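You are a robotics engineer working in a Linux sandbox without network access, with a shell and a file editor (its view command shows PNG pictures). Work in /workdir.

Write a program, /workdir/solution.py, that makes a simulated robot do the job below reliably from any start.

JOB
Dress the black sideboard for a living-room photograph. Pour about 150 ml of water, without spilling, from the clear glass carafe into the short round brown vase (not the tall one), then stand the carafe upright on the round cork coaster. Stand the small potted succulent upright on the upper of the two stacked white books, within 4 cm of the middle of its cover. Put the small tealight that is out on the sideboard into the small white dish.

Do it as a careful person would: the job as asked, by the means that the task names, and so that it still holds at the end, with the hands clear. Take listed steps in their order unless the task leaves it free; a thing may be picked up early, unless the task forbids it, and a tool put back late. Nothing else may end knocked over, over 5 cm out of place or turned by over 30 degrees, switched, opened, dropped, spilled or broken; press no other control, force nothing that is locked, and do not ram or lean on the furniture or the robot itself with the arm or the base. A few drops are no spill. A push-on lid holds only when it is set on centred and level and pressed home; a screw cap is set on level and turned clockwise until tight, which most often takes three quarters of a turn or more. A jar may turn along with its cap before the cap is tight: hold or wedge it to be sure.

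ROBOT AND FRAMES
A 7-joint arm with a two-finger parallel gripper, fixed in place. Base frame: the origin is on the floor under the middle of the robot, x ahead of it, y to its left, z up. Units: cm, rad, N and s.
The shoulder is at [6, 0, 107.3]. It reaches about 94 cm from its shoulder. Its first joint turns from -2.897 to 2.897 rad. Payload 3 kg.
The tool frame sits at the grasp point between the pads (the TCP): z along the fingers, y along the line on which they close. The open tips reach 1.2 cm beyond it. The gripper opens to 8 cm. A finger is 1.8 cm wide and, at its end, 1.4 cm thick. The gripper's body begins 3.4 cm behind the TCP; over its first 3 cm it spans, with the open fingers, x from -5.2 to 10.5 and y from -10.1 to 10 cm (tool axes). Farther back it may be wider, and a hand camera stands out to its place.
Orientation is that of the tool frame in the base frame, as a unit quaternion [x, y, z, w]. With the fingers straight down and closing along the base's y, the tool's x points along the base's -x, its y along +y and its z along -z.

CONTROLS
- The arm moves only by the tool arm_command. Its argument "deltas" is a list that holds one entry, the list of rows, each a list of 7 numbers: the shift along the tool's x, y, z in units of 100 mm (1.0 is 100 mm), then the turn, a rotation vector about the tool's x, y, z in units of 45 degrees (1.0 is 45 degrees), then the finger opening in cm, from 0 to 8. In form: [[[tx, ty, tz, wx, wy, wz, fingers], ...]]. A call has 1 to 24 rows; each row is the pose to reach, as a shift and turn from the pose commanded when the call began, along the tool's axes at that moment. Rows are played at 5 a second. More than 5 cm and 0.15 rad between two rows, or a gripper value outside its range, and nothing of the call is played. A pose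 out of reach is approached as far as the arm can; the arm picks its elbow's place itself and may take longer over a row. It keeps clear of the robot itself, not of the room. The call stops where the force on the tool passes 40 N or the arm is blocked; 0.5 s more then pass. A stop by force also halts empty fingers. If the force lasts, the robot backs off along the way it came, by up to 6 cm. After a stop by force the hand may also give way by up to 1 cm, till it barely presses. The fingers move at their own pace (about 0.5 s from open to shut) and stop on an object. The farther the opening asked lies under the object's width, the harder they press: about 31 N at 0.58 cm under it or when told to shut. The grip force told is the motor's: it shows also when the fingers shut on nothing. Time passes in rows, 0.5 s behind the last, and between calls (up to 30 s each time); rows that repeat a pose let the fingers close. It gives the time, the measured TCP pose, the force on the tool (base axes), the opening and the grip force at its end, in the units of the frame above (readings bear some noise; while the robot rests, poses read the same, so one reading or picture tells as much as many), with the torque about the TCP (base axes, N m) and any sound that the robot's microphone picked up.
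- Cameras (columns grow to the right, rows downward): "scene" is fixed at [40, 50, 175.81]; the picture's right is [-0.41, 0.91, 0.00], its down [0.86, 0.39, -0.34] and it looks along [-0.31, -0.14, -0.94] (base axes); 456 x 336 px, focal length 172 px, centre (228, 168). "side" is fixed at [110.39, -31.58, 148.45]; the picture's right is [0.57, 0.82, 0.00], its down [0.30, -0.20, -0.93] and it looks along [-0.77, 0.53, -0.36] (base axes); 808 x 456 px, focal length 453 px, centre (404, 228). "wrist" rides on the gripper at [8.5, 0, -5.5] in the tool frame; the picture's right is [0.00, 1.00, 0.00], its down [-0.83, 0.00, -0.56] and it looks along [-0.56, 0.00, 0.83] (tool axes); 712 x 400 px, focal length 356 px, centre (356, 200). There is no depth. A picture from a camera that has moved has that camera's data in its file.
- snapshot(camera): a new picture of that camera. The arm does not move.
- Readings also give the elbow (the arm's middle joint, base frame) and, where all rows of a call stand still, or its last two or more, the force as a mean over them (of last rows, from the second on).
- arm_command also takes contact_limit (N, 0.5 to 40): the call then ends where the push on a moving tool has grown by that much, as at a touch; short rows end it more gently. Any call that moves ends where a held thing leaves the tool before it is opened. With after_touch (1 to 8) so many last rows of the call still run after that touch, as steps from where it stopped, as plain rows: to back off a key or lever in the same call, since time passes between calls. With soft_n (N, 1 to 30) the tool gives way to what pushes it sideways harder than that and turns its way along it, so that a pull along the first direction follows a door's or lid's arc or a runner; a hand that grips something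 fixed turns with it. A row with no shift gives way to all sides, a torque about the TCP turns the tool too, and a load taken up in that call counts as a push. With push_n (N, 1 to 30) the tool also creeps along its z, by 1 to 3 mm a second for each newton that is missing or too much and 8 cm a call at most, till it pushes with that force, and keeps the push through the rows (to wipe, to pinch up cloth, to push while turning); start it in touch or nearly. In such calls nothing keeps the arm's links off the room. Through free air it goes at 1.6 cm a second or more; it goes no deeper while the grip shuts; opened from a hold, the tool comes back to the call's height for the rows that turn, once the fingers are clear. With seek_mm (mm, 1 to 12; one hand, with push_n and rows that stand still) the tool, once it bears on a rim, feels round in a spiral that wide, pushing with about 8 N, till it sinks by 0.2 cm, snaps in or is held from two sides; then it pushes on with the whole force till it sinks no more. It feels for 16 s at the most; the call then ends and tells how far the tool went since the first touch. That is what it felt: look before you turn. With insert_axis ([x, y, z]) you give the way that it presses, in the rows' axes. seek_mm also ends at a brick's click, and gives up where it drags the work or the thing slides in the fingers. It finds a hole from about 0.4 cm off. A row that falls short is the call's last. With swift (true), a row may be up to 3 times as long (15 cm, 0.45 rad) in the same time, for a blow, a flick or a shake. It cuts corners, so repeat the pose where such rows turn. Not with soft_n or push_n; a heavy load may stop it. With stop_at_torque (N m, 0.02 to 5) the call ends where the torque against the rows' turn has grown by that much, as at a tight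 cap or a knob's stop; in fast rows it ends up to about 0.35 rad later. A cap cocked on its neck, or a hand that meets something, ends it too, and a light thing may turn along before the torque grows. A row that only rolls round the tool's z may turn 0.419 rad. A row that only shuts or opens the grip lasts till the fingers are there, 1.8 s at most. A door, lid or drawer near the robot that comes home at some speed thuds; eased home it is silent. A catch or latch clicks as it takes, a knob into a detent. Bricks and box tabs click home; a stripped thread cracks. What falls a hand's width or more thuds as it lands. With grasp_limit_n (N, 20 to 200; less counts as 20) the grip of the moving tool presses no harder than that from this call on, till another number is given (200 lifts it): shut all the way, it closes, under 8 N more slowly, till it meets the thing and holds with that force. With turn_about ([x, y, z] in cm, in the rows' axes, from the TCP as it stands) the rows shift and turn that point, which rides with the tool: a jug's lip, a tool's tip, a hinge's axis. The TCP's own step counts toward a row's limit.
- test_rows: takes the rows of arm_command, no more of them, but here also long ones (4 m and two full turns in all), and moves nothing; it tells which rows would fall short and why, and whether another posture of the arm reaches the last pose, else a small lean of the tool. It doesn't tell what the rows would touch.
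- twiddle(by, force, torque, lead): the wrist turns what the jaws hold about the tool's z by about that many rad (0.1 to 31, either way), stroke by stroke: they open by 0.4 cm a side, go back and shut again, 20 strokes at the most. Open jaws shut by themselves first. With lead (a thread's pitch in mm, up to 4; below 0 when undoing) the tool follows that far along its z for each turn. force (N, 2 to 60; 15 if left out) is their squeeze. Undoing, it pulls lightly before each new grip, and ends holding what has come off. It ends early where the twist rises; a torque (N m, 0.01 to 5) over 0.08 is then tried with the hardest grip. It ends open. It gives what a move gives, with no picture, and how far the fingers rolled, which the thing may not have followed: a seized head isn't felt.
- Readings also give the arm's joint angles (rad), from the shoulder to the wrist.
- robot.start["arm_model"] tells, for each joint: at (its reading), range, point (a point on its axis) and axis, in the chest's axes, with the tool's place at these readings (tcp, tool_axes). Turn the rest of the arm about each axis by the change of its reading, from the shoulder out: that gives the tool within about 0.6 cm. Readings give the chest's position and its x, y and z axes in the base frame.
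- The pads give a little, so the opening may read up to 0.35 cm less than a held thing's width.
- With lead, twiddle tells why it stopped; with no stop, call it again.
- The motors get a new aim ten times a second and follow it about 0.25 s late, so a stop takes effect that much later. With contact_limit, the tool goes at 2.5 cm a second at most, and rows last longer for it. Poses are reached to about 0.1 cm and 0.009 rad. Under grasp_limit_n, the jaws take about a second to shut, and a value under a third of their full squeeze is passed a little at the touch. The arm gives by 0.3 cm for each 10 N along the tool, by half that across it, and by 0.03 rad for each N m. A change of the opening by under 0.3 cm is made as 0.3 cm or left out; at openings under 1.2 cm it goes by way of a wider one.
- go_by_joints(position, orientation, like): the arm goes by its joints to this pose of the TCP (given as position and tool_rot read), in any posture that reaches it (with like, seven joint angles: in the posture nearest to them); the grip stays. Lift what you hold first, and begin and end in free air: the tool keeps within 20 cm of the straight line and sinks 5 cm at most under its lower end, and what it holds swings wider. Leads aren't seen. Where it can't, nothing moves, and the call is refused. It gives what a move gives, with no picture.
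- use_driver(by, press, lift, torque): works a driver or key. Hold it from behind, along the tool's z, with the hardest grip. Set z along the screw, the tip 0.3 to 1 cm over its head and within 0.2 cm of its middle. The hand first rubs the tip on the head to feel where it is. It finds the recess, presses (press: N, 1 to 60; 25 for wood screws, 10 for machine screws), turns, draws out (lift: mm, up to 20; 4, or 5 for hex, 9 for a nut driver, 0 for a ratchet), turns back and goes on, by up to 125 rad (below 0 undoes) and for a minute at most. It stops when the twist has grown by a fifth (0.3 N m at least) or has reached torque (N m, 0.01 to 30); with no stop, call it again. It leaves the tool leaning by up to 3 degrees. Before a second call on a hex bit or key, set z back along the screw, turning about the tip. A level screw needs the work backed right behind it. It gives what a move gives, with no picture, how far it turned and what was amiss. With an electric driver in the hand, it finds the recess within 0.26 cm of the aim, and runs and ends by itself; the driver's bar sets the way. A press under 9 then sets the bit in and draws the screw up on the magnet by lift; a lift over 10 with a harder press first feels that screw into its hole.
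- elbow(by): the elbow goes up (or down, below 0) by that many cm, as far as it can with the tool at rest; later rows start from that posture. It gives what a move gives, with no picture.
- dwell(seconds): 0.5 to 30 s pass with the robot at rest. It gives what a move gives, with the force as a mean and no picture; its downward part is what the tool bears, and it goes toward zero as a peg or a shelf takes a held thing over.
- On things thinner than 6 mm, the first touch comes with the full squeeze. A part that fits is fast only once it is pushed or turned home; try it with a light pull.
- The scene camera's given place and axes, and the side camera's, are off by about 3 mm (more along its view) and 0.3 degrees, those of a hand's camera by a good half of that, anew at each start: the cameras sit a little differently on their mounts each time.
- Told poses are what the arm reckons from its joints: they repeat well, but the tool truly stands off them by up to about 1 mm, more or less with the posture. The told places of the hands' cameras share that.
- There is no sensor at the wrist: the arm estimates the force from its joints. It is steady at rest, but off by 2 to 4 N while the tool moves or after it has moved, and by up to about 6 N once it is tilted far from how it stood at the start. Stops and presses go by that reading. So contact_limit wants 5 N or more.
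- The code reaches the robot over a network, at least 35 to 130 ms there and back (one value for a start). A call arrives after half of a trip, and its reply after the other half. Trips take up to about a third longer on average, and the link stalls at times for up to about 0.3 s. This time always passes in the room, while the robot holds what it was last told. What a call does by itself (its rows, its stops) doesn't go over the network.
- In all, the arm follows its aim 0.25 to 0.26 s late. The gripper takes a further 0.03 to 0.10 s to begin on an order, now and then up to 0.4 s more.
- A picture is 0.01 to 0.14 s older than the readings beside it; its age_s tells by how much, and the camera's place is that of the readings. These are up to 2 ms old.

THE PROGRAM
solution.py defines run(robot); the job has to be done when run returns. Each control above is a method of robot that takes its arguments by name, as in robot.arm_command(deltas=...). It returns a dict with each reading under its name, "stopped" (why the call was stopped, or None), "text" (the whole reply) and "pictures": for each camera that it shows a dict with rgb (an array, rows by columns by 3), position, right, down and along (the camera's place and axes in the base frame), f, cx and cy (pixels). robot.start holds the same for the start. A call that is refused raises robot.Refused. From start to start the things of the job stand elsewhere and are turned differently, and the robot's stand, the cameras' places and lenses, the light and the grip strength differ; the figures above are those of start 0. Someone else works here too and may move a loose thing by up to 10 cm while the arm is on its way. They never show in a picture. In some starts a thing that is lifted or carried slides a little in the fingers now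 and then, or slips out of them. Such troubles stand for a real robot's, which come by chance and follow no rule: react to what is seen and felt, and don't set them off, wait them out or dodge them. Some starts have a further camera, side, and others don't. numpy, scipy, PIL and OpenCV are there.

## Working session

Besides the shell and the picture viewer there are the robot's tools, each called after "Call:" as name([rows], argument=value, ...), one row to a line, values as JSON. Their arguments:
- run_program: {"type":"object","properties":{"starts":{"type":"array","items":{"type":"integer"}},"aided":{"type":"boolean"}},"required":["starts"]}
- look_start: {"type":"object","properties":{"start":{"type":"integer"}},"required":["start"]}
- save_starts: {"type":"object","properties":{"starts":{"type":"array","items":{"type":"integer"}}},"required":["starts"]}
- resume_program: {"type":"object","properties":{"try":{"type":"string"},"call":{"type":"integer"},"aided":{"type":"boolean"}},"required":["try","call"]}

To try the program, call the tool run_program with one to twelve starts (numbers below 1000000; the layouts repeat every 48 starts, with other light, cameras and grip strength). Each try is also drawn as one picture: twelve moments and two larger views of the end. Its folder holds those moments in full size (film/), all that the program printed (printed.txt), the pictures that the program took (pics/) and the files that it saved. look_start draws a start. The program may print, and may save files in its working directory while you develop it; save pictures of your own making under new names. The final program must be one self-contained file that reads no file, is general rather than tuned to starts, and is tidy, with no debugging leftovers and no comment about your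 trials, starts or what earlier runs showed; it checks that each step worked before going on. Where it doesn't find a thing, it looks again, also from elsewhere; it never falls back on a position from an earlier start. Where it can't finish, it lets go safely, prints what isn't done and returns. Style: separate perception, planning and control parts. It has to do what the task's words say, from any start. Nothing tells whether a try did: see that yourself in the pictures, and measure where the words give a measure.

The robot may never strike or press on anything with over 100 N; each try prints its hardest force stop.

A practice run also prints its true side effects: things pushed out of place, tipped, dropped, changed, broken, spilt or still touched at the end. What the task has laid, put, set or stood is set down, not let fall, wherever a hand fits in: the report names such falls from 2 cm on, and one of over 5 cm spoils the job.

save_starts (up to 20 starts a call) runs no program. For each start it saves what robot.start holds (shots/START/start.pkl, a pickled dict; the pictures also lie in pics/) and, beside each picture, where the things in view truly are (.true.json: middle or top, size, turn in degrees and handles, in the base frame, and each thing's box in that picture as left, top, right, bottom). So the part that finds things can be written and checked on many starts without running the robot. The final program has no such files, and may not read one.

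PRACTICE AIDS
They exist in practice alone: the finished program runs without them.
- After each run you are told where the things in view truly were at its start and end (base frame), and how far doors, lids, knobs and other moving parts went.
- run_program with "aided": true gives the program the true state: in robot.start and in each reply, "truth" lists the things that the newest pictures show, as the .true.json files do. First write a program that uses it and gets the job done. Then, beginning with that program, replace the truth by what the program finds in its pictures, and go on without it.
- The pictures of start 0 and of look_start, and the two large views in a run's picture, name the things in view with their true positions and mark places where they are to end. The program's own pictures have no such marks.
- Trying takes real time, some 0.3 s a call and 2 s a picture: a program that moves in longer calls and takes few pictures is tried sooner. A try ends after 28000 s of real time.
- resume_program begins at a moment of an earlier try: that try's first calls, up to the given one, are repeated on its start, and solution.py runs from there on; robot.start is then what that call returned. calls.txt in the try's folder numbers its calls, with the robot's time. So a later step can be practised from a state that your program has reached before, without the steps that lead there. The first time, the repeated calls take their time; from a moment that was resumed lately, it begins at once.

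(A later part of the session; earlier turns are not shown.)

Call:
run_program(starts=[201,203,215,221,222,226,180,181,182,183,184,185])

```text
start 201: the program ran to its end; ended at 440 s after 391 calls; force stops 0; side effects: none; picture: runs/030_start201/film.png
truly, at the start (base frame, cm): carafe middle [47.0, 30.1, 110.8], turned -135.0 degrees; round vase middle [14.7, 81.2, 106.7], turned 139.0 degrees; coaster middle [55.3, 43.3, 98.5], turned 12.0 degrees; succulent middle [57.4, 20.1, 103.4], turned -166.0 degrees; travel guide middle [20.1, 50.4, 102.7], turned -41.0 degrees; tealight middle [65.3, 7.1, 99.0], turned 139.0 degrees; trinket dish middle [69.7, 28.2, 99.4], turned 25.0 degrees
truly, at the end (base frame, cm): carafe middle [55.1, 43.7, 111.4], turned -104.0 degrees; round vase middle [14.7, 81.2, 106.7], turned 139.0 degrees; coaster middle [55.5, 43.2, 98.5], turned 12.0 degrees; succulent middle [20.1, 50.9, 109.4], turned -80.0 degrees; travel guide middle [20.1, 50.4, 102.7], turned -41.0 degrees; tealight middle [69.0, 28.7, 99.8], turned 97.0 degrees; trinket dish middle [69.6, 28.5, 99.4], turned 26.0 degrees
truly, parts that move: radio volume knob turns from 0 (shut) to 270 (open) degrees: 0 at the start, 0 to 0 on the way, 0 at the end; travel guide cover turns from 0 (shut) to 178 (open) degrees: -0 at the start, -0 to -0 on the way, -0 at the end; gardening book cover turns from 0 (shut) to 178 (open) degrees: -0 at the start, -0 to -0 on the way, -0 at the end; top drawer slides from 0 (shut) to 300 (open) mm: 0 at the start, 0 to 0 on the way, 0 at the end; radio tuning knob turns from 0 (shut) to 270 (open) degrees: 0 at the start, 0 to 0 on the way, 0 at the end
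Setback: the succulent slipped out of the fingers.
Setback: the succulent slipped out of the fingers.
Done, with about 154 ml poured.

start 203: the program ran to its end; ended at 423 s after 386 calls; force stops 0; side effects: none; picture: runs/030_start203/film.png
truly, at the start (base frame, cm): carafe middle [29.4, 32.0, 110.8], turned -130.0 degrees; round vase middle [-0.5, 79.0, 106.7], turned -46.0 degrees; coaster middle [39.9, 49.2, 98.5], turned 45.0 degrees; succulent middle [38.9, 18.7, 103.4], turned -151.0 degrees; travel guide middle [12.9, 57.6, 102.7], turned -41.0 degrees; tealight middle [51.5, 2.7, 99.0], turned -45.0 degrees; trinket dish middle [49.9, 38.9, 99.4], turned 92.0 degrees
truly, at the end (base frame, cm): carafe middle [39.8, 48.9, 111.4], turned -88.0 degrees; round vase middle [-0.5, 79.0, 106.7], turned -46.0 degrees; coaster middle [39.9, 49.2, 98.5], turned 45.0 degrees; succulent middle [12.9, 57.6, 109.4], turned -148.0 degrees; travel guide middle [12.9, 57.6, 102.7], turned -41.0 degrees; tealight middle [50.1, 38.5, 99.8], turned -22.0 degrees; trinket dish middle [49.9, 38.8, 99.4], turned 92.0 degrees
truly, parts that move: travel guide cover turns from 0 (shut) to 178 (open) degrees: -0 at the start, -0 to -0 on the way, -0 at the end; gardening book cover turns from 0 (shut) to 178 (open) degrees: -0 at the start, -0 to -0 on the way, -0 at the end; top drawer slides from 0 (shut) to 300 (open) mm: 0 at the start, 0 to 0 on the way, 0 at the end; radio volume knob turns from 0 (shut) to 270 (open) degrees: 0 at the start, 0 to 0 on the way, 0 at the end; radio tuning knob turns from 0 (shut) to 270 (open) degrees: 0 at the start, 0 to 0 on the way, 0 at the end
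Setback: the carafe slid in the fingers.
Setback: the succulent is not where it was.
Done, with about 151 ml poured.

start 215: the program ran to its end; ended at 403 s after 384 calls; force stops 0; side effects: none; picture: runs/030_start215/film.png
truly, at the start (base frame, cm): carafe middle [31.6, 32.2, 110.8], turned 31.0 degrees; round vase middle [5.2, 80.8, 106.7], turned -31.0 degrees; coaster middle [48.4, 53.5, 98.5], turned 135.0 degrees; succulent middle [52.8, 13.6, 103.4], turned -17.0 degrees; travel guide middle [21.5, 63.9, 102.7], turned -41.0 degrees; tealight middle [44.1, 36.4, 99.0], turned -174.0 degrees; trinket dish middle [58.4, 43.3, 99.4], turned 15.0 degrees
truly, at the end (base frame, cm): carafe middle [48.3, 52.9, 111.4], turned 98.0 degrees; round vase middle [5.2, 80.8, 106.7], turned -31.0 degrees; coaster middle [48.4, 53.4, 98.5], turned 135.0 degrees; succulent middle [21.5, 64.0, 109.4], turned 46.0 degrees; travel guide middle [21.5, 63.9, 102.7], turned -41.0 degrees; tealight middle [58.3, 43.1, 99.8], turned -179.0 degrees; trinket dish middle [58.4, 43.3, 99.4], turned 15.0 degrees
truly, parts that move: travel guide cover turns from 0 (shut) to 178 (open) degrees: -0 at the start, -0 to -0 on the way, -0 at the end; gardening book cover turns from 0 (shut) to 178 (open) degrees: -0 at the start, -0 to -0 on the way, -0 at the end; top drawer slides from 0 (shut) to 300 (open) mm: 0 at the start, 0 to 0 on the way, 0 at the end; radio volume knob turns from 0 (shut) to 270 (open) degrees: 0 at the start, 0 to 0 on the way, 0 at the end; radio tuning knob turns from 0 (shut) to 270 (open) degrees: 0 at the start, 0 to 0 on the way, 0 at the end
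Setback: the arm was stopped on its way.
Setback: the succulent slipped out of the fingers.
Setback: the succulent moved.
Setback: the arm was stopped on its way.
Setback: the succulent slipped out of the fingers.
Done, with about 157 ml poured.

start 221: the program ran to its end; ended at 282 s after 265 calls; force stops 0; side effects: none; picture: runs/030_start221/film.png
truly, at the start (base frame, cm): carafe middle [38.8, 24.8, 110.8], turned 45.0 degrees; round vase middle [17.1, 72.2, 106.7], turned -142.0 degrees; coaster middle [51.6, 37.5, 98.5], turned 45.0 degrees; succulent middle [54.3, 9.0, 103.4], turned 114.0 degrees; travel guide middle [24.6, 45.9, 102.7], turned -41.0 degrees; tealight middle [76.9, -6.8, 99.0], turned 172.0 degrees; trinket dish middle [71.1, 23.0, 99.4], turned -64.0 degrees
truly, at the end (base frame, cm): carafe middle [52.0, 37.3, 111.4], turned 61.0 degrees; round vase middle [17.1, 72.2, 106.7], turned -142.0 degrees; coaster middle [51.6, 37.5, 98.5], turned 45.0 degrees; succulent middle [24.8, 46.0, 109.4], turned 126.0 degrees; travel guide middle [24.6, 45.9, 102.7], turned -41.0 degrees; tealight middle [71.0, 22.9, 99.8], turned 151.0 degrees; trinket dish middle [71.1, 23.0, 99.4], turned -64.0 degrees
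truly, parts that move: travel guide cover turns from 0 (shut) to 178 (open) degrees: -0 at the start, -0 to -0 on the way, -0 at the end; gardening book cover turns from 0 (shut) to 178 (open) degrees: -0 at the start, -0 to -0 on the way, -0 at the end; top drawer slides from 0 (shut) to 300 (open) mm: 0 at the start, 0 to 0 on the way, 0 at the end; radio volume knob turns from 0 (shut) to 270 (open) degrees: 0 at the start, 0 to 0 on the way, 0 at the end; radio tuning knob turns from 0 (shut) to 270 (open) degrees: 0 at the start, 0 to 0 on the way, 0 at the end
Done, with about 150 ml poured.

start 222: the program ran to its end; ended at 374 s after 341 calls; force stops 0; side effects: none; picture: runs/030_start222/film.png
truly, at the start (base frame, cm): carafe middle [30.8, 26.7, 110.8], turned -165.0 degrees; round vase middle [5.1, 73.1, 106.7], turned 140.0 degrees; coaster middle [46.6, 49.1, 98.5], turned -162.0 degrees; succulent middle [42.6, 19.0, 103.4], turned 44.0 degrees; travel guide middle [19.8, 55.2, 102.7], turned -41.0 degrees; tealight middle [59.5, 7.1, 99.0], turned -162.0 degrees; trinket dish middle [53.0, 33.7, 99.4], turned -33.0 degrees
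truly, at the end (base frame, cm): carafe middle [46.6, 48.7, 111.4], turned -130.0 degrees; round vase middle [5.1, 73.1, 106.7], turned 140.0 degrees; coaster middle [46.6, 49.2, 98.5], turned -162.0 degrees; succulent middle [19.8, 55.0, 109.4], turned 77.0 degrees; travel guide middle [19.8, 55.2, 102.7], turned -41.0 degrees; tealight middle [52.9, 33.7, 99.8], turned -133.0 degrees; trinket dish middle [53.0, 33.7, 99.4], turned -33.0 degrees
truly, parts that move: travel guide cover turns from 0 (shut) to 178 (open) degrees: -0 at the start, -0 to -0 on the way, -0 at the end; gardening book cover turns from 0 (shut) to 178 (open) degrees: -0 at the start, -0 to -0 on the way, -0 at the end; top drawer slides from 0 (shut) to 300 (open) mm: 0 at the start, 0 to 0 on the way, 0 at the end; radio tuning knob turns from 0 (shut) to 270 (open) degrees: 0 at the start, 0 to 0 on the way, 0 at the end; radio volume knob turns from 0 (shut) to 270 (open) degrees: 0 at the start, 0 to 0 on the way, 0 at the end
Setback: the succulent is not where it was.
Setback: the arm was stopped on its way.
Setback: the succulent slipped out of the fingers.
Setback: the succulent moved.
Done, with about 147 ml poured.

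start 226: the program ran to its end; ended at 327 s after 307 calls; force stops 0; side effects: none; picture: runs/030_start226/film.png
truly, at the start (base frame, cm): carafe middle [43.4, 33.8, 110.8], turned 77.0 degrees; round vase middle [19.0, 75.7, 106.7], turned -57.0 degrees; coaster middle [59.3, 47.9, 98.5], turned -13.0 degrees; succulent middle [60.6, 22.7, 103.4], turned 97.0 degrees; travel guide middle [30.7, 53.9, 102.7], turned -41.0 degrees; tealight middle [49.0, 16.5, 99.0], turned 80.0 degrees; trinket dish middle [71.0, 38.7, 99.4], turned -130.0 degrees
truly, at the end (base frame, cm): carafe middle [59.2, 47.7, 111.4], turned 97.0 degrees; round vase middle [19.0, 75.7, 106.7], turned -57.0 degrees; coaster middle [59.3, 47.8, 98.5], turned -13.0 degrees; succulent middle [30.5, 54.0, 109.4], turned 141.0 degrees; travel guide middle [30.7, 53.9, 102.7], turned -41.0 degrees; tealight middle [71.1, 38.7, 99.8], turned 74.0 degrees; trinket dish middle [71.0, 38.7, 99.4], turned -130.0 degrees
truly, parts that move: travel guide cover turns from 0 (shut) to 178 (open) degrees: -0 at the start, -0 to -0 on the way, -0 at the end; gardening book cover turns from 0 (shut) to 178 (open) degrees: -0 at the start, -0 to -0 on the way, -0 at the end; top drawer slides from 0 (shut) to 300 (open) mm: 0 at the start, 0 to 0 on the way, 0 at the end; radio volume knob turns from 0 (shut) to 270 (open) degrees: 0 at the start, 0 to 0 on the way, 0 at the end; radio tuning knob turns from 0 (shut) to 270 (open) degrees: 0 at the start, 0 to 0 on the way, 0 at the end
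Done, with about 149 ml poured.

start 180: the program ran to its end; ended at 362 s after 309 calls; force stops 0; side effects: none; picture: runs/030_start180/film.png
truly, at the start (base frame, cm): carafe middle [39.8, 15.3, 110.8], turned 63.0 degrees; round vase middle [10.5, 59.5, 106.7], turned -135.0 degrees; coaster middle [50.3, 34.4, 98.5], turned -13.0 degrees; succulent middle [55.5, 5.6, 103.4], turned -66.0 degrees; travel guide middle [25.8, 44.7, 102.7], turned -41.0 degrees; tealight middle [69.2, -16.7, 99.0], turned 52.0 degrees; trinket dish middle [61.5, 22.3, 99.4], turned -152.0 degrees
truly, at the end (base frame, cm): carafe middle [50.5, 34.5, 111.4], turned -1.0 degrees; round vase middle [10.5, 59.5, 106.7], turned -135.0 degrees; coaster middle [50.3, 34.4, 98.5], turned -13.0 degrees; succulent middle [25.8, 44.9, 109.4], turned 39.0 degrees; travel guide middle [25.8, 44.7, 102.7], turned -41.0 degrees; tealight middle [61.8, 22.3, 99.8], turned -72.0 degrees; trinket dish middle [61.5, 22.3, 99.4], turned -152.0 degrees
truly, parts that move: radio volume knob turns from 0 (shut) to 270 (open) degrees: 0 at the start, 0 to 0 on the way, 0 at the end; radio tuning knob turns from 0 (shut) to 270 (open) degrees: 0 at the start, 0 to 0 on the way, 0 at the end; travel guide cover turns from 0 (shut) to 178 (open) degrees: -0 at the start, -0 to -0 on the way, -0 at the end; gardening book cover turns from 0 (shut) to 178 (open) degrees: -0 at the start, -0 to -0 on the way, -0 at the end; top drawer slides from 0 (shut) to 300 (open) mm: 0 at the start, 0 to 0 on the way, 0 at the end
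Done, with about 151 ml poured.

start 181: the program ran to its end; ended at 342 s after 327 calls; force stops 0; side effects: none; picture: runs/030_start181/film.png
truly, at the start (base frame, cm): carafe middle [50.0, 12.3, 110.8], turned 0.0 degrees; round vase middle [45.1, 62.5, 106.7], turned -178.0 degrees; coaster middle [70.2, 3.1, 98.5], turned -129.0 degrees; succulent middle [53.4, -11.3, 103.4], turned -113.0 degrees; travel guide middle [54.9, 37.3, 102.7], turned -86.0 degrees; tealight middle [46.4, 2.3, 99.0], turned 145.0 degrees; trinket dish middle [74.2, -13.5, 99.4], turned 28.0 degrees
truly, at the end (base frame, cm): carafe middle [70.1, 3.3, 111.4], turned -51.0 degrees; round vase middle [45.1, 62.5, 106.7], turned -178.0 degrees; coaster middle [70.2, 3.1, 98.5], turned -129.0 degrees; succulent middle [54.7, 37.3, 109.4], turned -62.0 degrees; travel guide middle [54.9, 37.3, 102.7], turned -86.0 degrees; tealight middle [74.0, -13.6, 99.8], turned 137.0 degrees; trinket dish middle [74.2, -13.5, 99.4], turned 28.0 degrees
truly, parts that move: travel guide cover turns from 0 (shut) to 178 (open) degrees: -0 at the start, -0 to -0 on the way, -0 at the end; gardening book cover turns from 0 (shut) to 178 (open) degrees: -0 at the start, -0 to -0 on the way, -0 at the end; top drawer slides from 0 (shut) to 300 (open) mm: 0 at the start, 0 to 0 on the way, 0 at the end; radio volume knob turns from 0 (shut) to 270 (open) degrees: 0 at the start, 0 to 0 on the way, 0 at the end; radio tuning knob turns from 0 (shut) to 270 (open) degrees: 0 at the start, 0 to 0 on the way, 0 at the end
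Done, with about 147 ml poured.

start 182: the program ran to its end; ended at 372 s after 357 calls; force stops 0; side effects: none; picture: runs/030_start182/film.png
truly, at the start (base frame, cm): carafe middle [36.9, 37.2, 110.8], turned 153.0 degrees; round vase middle [2.6, 76.6, 106.7], turned 144.0 degrees; coaster middle [49.9, 51.8, 98.5], turned 64.0 degrees; succulent middle [57.1, 13.0, 103.4], turned -32.0 degrees; travel guide middle [20.3, 62.7, 102.7], turned -41.0 degrees; tealight middle [72.5, 0.0, 99.0], turned 32.0 degrees; trinket dish middle [63.9, 32.7, 99.4], turned 145.0 degrees; travel guide cover middle [20.6, 63.0, 104.0], turned to -0.0 degrees (shut 0.0, open 178.0); gardening book cover middle [20.6, 63.0, 101.0], turned to -0.0 degrees (shut 0.0, open 178.0); gardening book middle [20.3, 62.8, 99.7], turned -45.0 degrees
truly, at the end (base frame, cm): carafe middle [50.3, 51.8, 111.4], turned 166.0 degrees; round vase middle [2.6, 76.6, 106.7], turned 144.0 degrees; coaster middle [49.8, 51.8, 98.5], turned 64.0 degrees; succulent middle [20.0, 62.9, 109.4], turned -14.0 degrees; travel guide middle [20.3, 62.7, 102.7], turned -41.0 degrees; tealight middle [63.8, 32.8, 99.8], turned -28.0 degrees; trinket dish middle [63.9, 32.7, 99.4], turned 145.0 degrees
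truly, parts that move: travel guide cover turns from 0 (shut) to 178 (open) degrees: -0 at the start, -0 to -0 on the way, -0 at the end; gardening book cover turns from 0 (shut) to 178 (open) degrees: -0 at the start, -0 to -0 on the way, -0 at the end; top drawer slides from 0 (shut) to 300 (open) mm: 0 at the start, 0 to 0 on the way, 0 at the end; radio volume knob turns from 0 (shut) to 270 (open) degrees: 0 at the start, 0 to 0 on the way, 0 at the end; radio tuning knob turns from 0 (shut) to 270 (open) degrees: 0 at the start, 0 to 0 on the way, 0 at the end
Done, with about 147 ml poured.

start 183: the program ran to its end; ended at 303 s after 272 calls; force stops 0; side effects: none; picture: runs/030_start183/film.png
truly, at the start (base frame, cm): carafe middle [35.1, 34.1, 110.8], turned 174.0 degrees; round vase middle [11.6, 91.8, 106.7], turned -36.0 degrees; coaster middle [47.5, 57.3, 98.5], turned 81.0 degrees; succulent middle [51.0, 25.9, 103.4], turned 124.0 degrees; travel guide middle [19.8, 57.8, 102.7], turned -41.0 degrees; tealight middle [64.5, 10.9, 99.0], turned 71.0 degrees; trinket dish middle [64.4, 37.7, 99.4], turned -179.0 degrees
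truly, at the end (base frame, cm): carafe middle [47.9, 57.1, 111.4], turned -132.0 degrees; round vase middle [11.6, 91.8, 106.7], turned -36.0 degrees; coaster middle [47.5, 57.3, 98.5], turned 81.0 degrees; succulent middle [20.2, 57.9, 109.4], turned 140.0 degrees; travel guide middle [19.8, 57.8, 102.7], turned -41.0 degrees; tealight middle [63.9, 37.6, 99.8], turned 48.0 degrees; trinket dish middle [64.4, 37.7, 99.4], turned -179.0 degrees
truly, parts that move: travel guide cover turns from 0 (shut) to 178 (open) degrees: -0 at the start, -0 to -0 on the way, -0 at the end; gardening book cover turns from 0 (shut) to 178 (open) degrees: -0 at the start, -0 to -0 on the way, -0 at the end; top drawer slides from 0 (shut) to 300 (open) mm: 0 at the start, 0 to 0 on the way, 0 at the end; radio volume knob turns from 0 (shut) to 270 (open) degrees: 0 at the start, 0 to 0 on the way, 0 at the end; radio tuning knob turns from 0 (shut) to 270 (open) degrees: 0 at the start, 0 to 0 on the way, 0 at the end
Done, with about 151 ml poured.

start 184: the program ran to its end; ended at 334 s after 320 calls; force stops 0; side effects: none; picture: runs/030_start184/film.png
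truly, at the start (base frame, cm): carafe middle [43.8, 6.1, 110.8], turned -157.0 degrees; round vase middle [48.2, 54.4, 106.7], turned -83.0 degrees; coaster middle [66.0, 5.8, 98.5], turned -16.0 degrees; succulent middle [41.7, -36.8, 103.4], turned 166.0 degrees; travel guide middle [49.9, 29.5, 102.7], turned -86.0 degrees; tealight middle [35.3, -23.8, 99.0], turned 8.0 degrees; trinket dish middle [59.0, -10.7, 99.4], turned 71.0 degrees; travel guide cover middle [50.2, 29.5, 104.0], turned to -0.0 degrees (shut 0.0, open 178.0); gardening book cover middle [50.2, 29.5, 101.0], turned to -0.0 degrees (shut 0.0, open 178.0)
truly, at the end (base frame, cm): carafe middle [66.0, 5.8, 111.4], turned 151.0 degrees; round vase middle [48.2, 54.4, 106.7], turned -84.0 degrees; coaster middle [66.0, 5.8, 98.5], turned -17.0 degrees; succulent middle [49.8, 29.4, 109.4], turned -129.0 degrees; travel guide middle [49.9, 29.5, 102.7], turned -86.0 degrees; tealight middle [58.8, -10.7, 99.8], turned -3.0 degrees; trinket dish middle [59.0, -10.7, 99.4], turned 71.0 degrees
truly, parts that move: travel guide cover turns from 0 (shut) to 178 (open) degrees: -0 at the start, -0 to -0 on the way, -0 at the end; gardening book cover turns from 0 (shut) to 178 (open) degrees: -0 at the start, -0 to -0 on the way, -0 at the end; radio volume knob turns from 0 (shut) to 270 (open) degrees: 0 at the start, 0 to 0 on the way, 0 at the end; top drawer slides from 0 (shut) to 300 (open) mm: 0 at the start, 0 to 0 on the way, 0 at the end; radio tuning knob turns from 0 (shut) to 270 (open) degrees: 0 at the start, 0 to 0 on the way, 0 at the end
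Setback: the tealight is not where it was.
Done, with about 150 ml poured.

start 185: the program ran to its end; ended at 344 s after 309 calls; force stops 0; side effects: none; picture: runs/030_start185/film.png
truly, at the start (base frame, cm): carafe middle [53.3, 29.4, 110.8], turned -25.0 degrees; round vase middle [24.3, 77.5, 106.7], turned 134.0 degrees; coaster middle [68.2, 40.5, 98.5], turned 170.0 degrees; succulent middle [64.1, 19.0, 103.4], turned 0.0 degrees; travel guide middle [34.3, 50.4, 102.7], turned -41.0 degrees; tealight middle [77.9, -12.2, 99.0], turned -178.0 degrees; trinket dish middle [79.7, 23.7, 99.4], turned 120.0 degrees
truly, at the end (base frame, cm): carafe middle [68.8, 40.7, 111.4], turned 22.0 degrees; round vase middle [24.3, 77.5, 106.7], turned 134.0 degrees; coaster middle [68.2, 40.5, 98.5], turned 170.0 degrees; succulent middle [34.1, 50.5, 109.4], turned 57.0 degrees; travel guide middle [34.3, 50.4, 102.7], turned -41.0 degrees; tealight middle [79.7, 23.4, 99.8], turned 164.0 degrees; trinket dish middle [79.7, 23.7, 99.4], turned 120.0 degrees
truly, parts that move: travel guide cover turns from 0 (shut) to 178 (open) degrees: -0 at the start, -0 to -0 on the way, -0 at the end; gardening book cover turns from 0 (shut) to 178 (open) degrees: -0 at the start, -0 to -0 on the way, -0 at the end; radio volume knob turns from 0 (shut) to 270 (open) degrees: 0 at the start, 0 to 0 on the way, 0 at the end; radio tuning knob turns from 0 (shut) to 270 (open) degrees: 0 at the start, 0 to 0 on the way, 0 at the end; top drawer slides from 0 (shut) to 300 (open) mm: 0 at the start, 0 to 0 on the way, 0 at the end
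Setback: the succulent is not where it was.
Done, with about 150 ml poured.
```

```bash
cd /workdir && export OMP_NUM_THREADS=1 OPENBLAS_NUM_THREADS=1 && cat lv2.py | head -90
```

```text
# water band height before/after, all usable wrist views.  usage: lv2.py t100 | t36:x0,y0,x1,y1
from rl import *
from scipy.ndimage import gaussian_filter1d as G
ZS=np.arange(-1.5,7.5,.02)
def strip(v,foot,half=45):
    a=bearing(v.eye-foot)+np.radians(np.arange(-half,half,1.))
    q=v.project(foot+5.25*heading(a)+ZS[:,None,None]*UP)[0]
    t=unit(np.gradient(q,axis=1)); q32=np.float32(q)
    return cv2.remap(np.float32(v.rgb),q32[...,0],q32[...,1],cv2.INTER_CUBIC), v.edge_strength(q,t[...,::-1]*[1,-1],.4).mean(1)
def peak(p,lo,hi):
    k=np.where((ZS>lo)&(ZS<hi),p,-9).argmax(); w=np.maximum(p-.6*p[k],0)*(abs(ZS-ZS[k])<.35); return (w@ZS/(w.sum()+1e-9)),p[k]
def measure(d,p0,p1,show=False):
    sh=wrist_camera_shift(pic(d+'/pics/000_wrist.png')); out=[[],[]]; ims=[]
    for f in sorted(glob.glob(d+'/pics/*_wrist.png')):
        v=View(pic(f),sh,8.)
        for k,foot in enumerate((np.r_[p0,TOP],np.r_[p1,TOP+.6])):
            el=np.degrees(np.arcsin(unit(v.eye-foot-3*UP)[2])); dist=np.linalg.norm(v.eye-foot)
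            if el>61 or dist>80 or v.lookup(foot+np.vstack([ring(5.4,5),ring(5.4,0)]))[2].mean()<.9: continue
            F=Finder('carafe',[v],[]); t=F.refine(Thing('carafe',foot),.6,.15)
            if t.quality<.45: continue
            side=np.cross(UP,unit((v.eye-foot)*[1,1,0])); im,e=strip(v,foot+side*((t.foot-foot)@side))
            blue=im[...,2]-(0.55*im[...,0] if k else 0)
            g=np.median(np.gradient(G(blue,3,axis=0),axis=0),1)
            (zb,gb),(zt,gt)=peak(g,-.6,1.6),peak(e,2.0,6.3)
            z2,g2=peak(g,zb+.5,zb+.95)
            if k and g2>.4*gb and z2>zb+.4: zb,gb=z2,g2
            if gt>.2 and gb>.4: out[k].append((zt-zb,zt,(np.cos(np.radians(el))/dist)**2))
            if show: print(' ',f[-13:],k,f'el{el:.0f} d{dist:.0f} q{t.quality:.2f} top {zt:.2f} ({gt:.2f}) bottom {zb:.2f} ({gb:.2f}) band {zt-zb:.2f}')
    res=[]
    for o in out:
        o=np.array(o)
        if not len(o): res.append((np.nan,np.nan,0)); continue
        s=o[np.argsort(o[:,0])]; med=s[np.searchsorted(np.cumsum(s[:,2]),s[:,2].sum()*.25),0]; o=o[abs(o[:,0]-med)<.25]
        res.append((np.average(o[:,0],weights=o[:,2]),np.average(o[:,1],weights=o[:,2]),len(o)))
    (b0,t0,n0),(b1,t1,n1)=res
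    print(d[5:],f'band {b0:.2f} ({n0}) -> {b1:.2f} ({n1}) drop {b0-b1:.2f} = {86.6*(b0-b1):.0f} ml | top drop {t0-t1:.2f} = {86.6*(t0-t1):.0f} ml',flush=True)
if __name__=='__main__':
  for a in sys.argv[1:]:
    if ':' in a:
        d,p=a.split(':'); d=sorted(glob.glob(f'runs/*{d}'))[-1]; p=np.array(eval(p),float); p0,p1=p[:2],p[2:]
    else:
        r=Run(a); d=r.d; held=[n for n,e in enumerate(r.L,1) if e['grip'] and e['grip'][0]=='carafe']
        p0,p1=r.true(held[0]-1,'carafe')[:2],r.true(len(r.L),'carafe')[:2]
    measure(d,p0,p1,bool(os.environ.get('V')))
```

View /workdir/runs/030_start215/film.png

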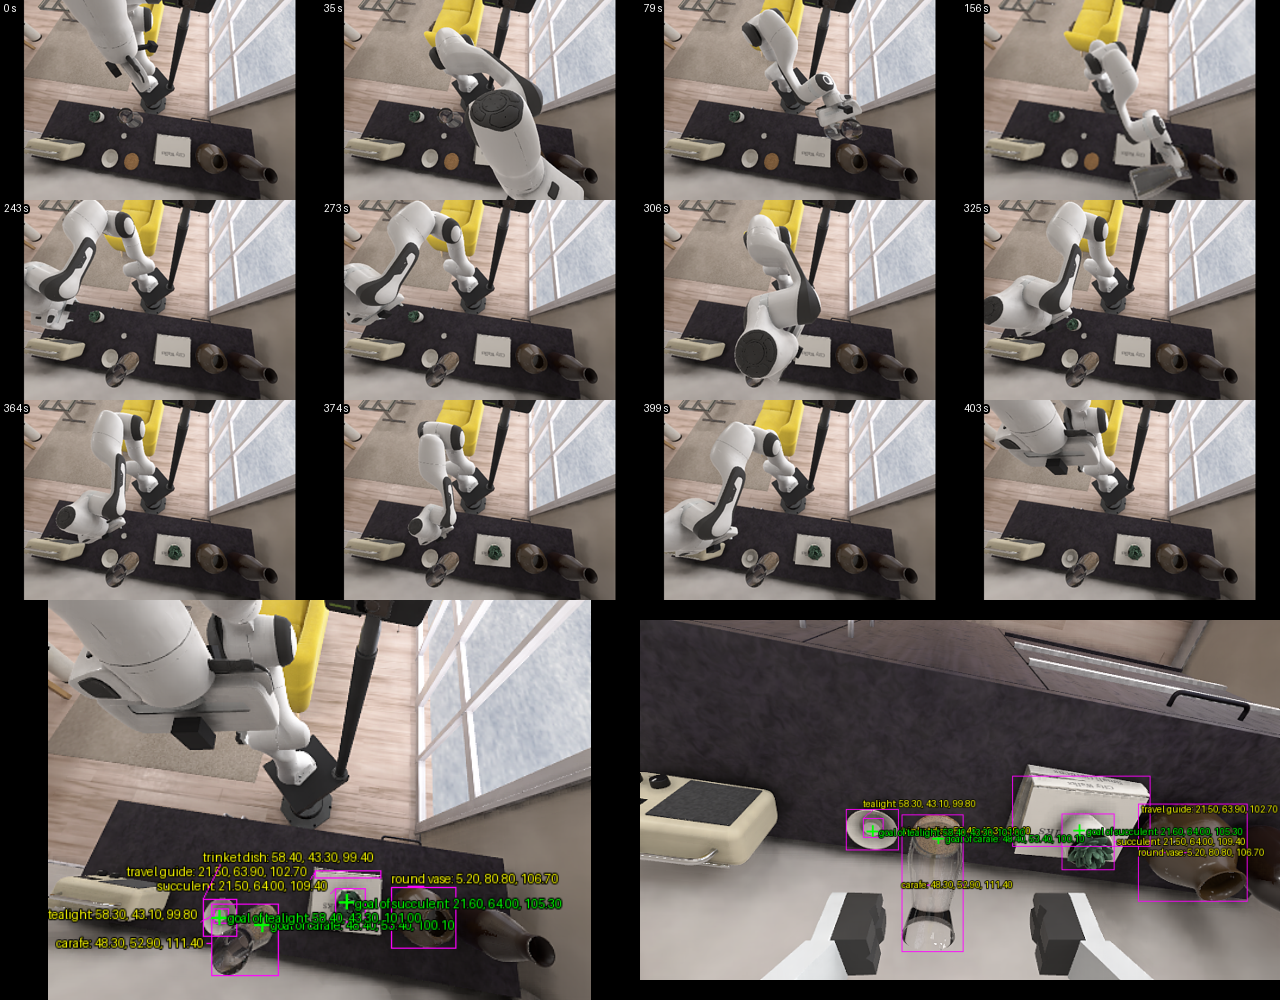

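```bash
cd /workdir && export OMP_NUM_THREADS=1 OPENBLAS_NUM_THREADS=1 && for a in t201:47.0,30.1,55.1,43.7 t203:29.4,32.0,39.8,48.9 t215:31.6,32.2,48.3,52.9 t221:38.8,24.8,52.0,37.3 t222:30.8,26.7,46.6,48.7 t226:43.4,33.8,59.2,47.7 t180:39.8,15.3,50.5,34.5 t181:50.0,12.3,70.1,3.3 t182:36.9,37.2,50.3,51.8 t183:35.1,34.1,47.9,57.1 t184:43.8,6.1,66.0,5.8 t185:53.3,29.4,68.8,40.7; do echo $a; done | xargs -P 4 -n 1 python3 lv2.py | sort
```

```text
030_start180 band 4.77 (2) -> 2.96 (10) drop 1.81 = 157 ml | top drop 1.78 = 154 ml
030_start181 band 3.68 (4) -> 1.81 (10) drop 1.86 = 161 ml | top drop 1.87 = 162 ml
030_start182 band 3.83 (5) -> 2.08 (5) drop 1.74 = 151 ml | top drop 1.81 = 156 ml
030_start183 band 4.86 (4) -> 2.90 (3) drop 1.96 = 170 ml | top drop 1.39 = 120 ml
030_start184 band 3.85 (3) -> 2.00 (8) drop 1.85 = 160 ml | top drop 1.60 = 138 ml
030_start185 band 4.82 (9) -> 2.99 (8) drop 1.83 = 158 ml | top drop 1.89 = 164 ml
030_start201 band 3.81 (5) -> 1.78 (11) drop 2.03 = 176 ml | top drop 1.42 = 123 ml
030_start203 band 3.80 (3) -> 2.18 (8) drop 1.62 = 140 ml | top drop 2.08 = 180 ml
030_start215 band 4.13 (2) -> 2.00 (11) drop 2.13 = 185 ml | top drop 1.82 = 158 ml
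030_start221 band 4.64 (4) -> 2.87 (5) drop 1.78 = 154 ml | top drop 1.73 = 150 ml
030_start222 band 4.83 (2) -> 2.92 (6) drop 1.92 = 166 ml | top drop 1.72 = 149 ml
030_start226 band 4.23 (6) -> 2.46 (6) drop 1.77 = 153 ml | top drop 1.76 = 152 ml
```

```bash
cd /workdir && for s in 201 215 222; do echo == $s; cat runs/030_start$s/printed.txt; ls runs/030_start$s; grep -n -i -E "stop|thud|left|sound" runs/030_start$s/calls.txt | cut -c1-260 | head -12; done; head -5 runs/030_start215/calls.txt | cut -c1-300
```

```text
== 201
Setback: the succulent slipped out of the fingers.
Setback: the succulent slipped out of the fingers.
Done, with about 154 ml poured.
calls.txt
film
film.png
pics
printed.txt
solution.py
== 215
Setback: the arm was stopped on its way.
Setback: the succulent slipped out of the fingers.
Setback: the succulent moved.
Setback: the arm was stopped on its way.
Setback: the succulent slipped out of the fingers.
Done, with about 157 ml poured.
calls.txt
film
film.png
pics
printed.txt
solution.py
== 222
Setback: the succulent is not where it was.
Setback: the arm was stopped on its way.
Setback: the succulent slipped out of the fingers.
Setback: the succulent moved.
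Done, with about 147 ml poured.
calls.txt
film
film.png
pics
printed.txt
solution.py
1 0.2 s snapshot
2 2.3 s go_by_joints
3 2.4 s snapshot
4 4.4 s go_by_joints
5 4.4 s snapshot
```

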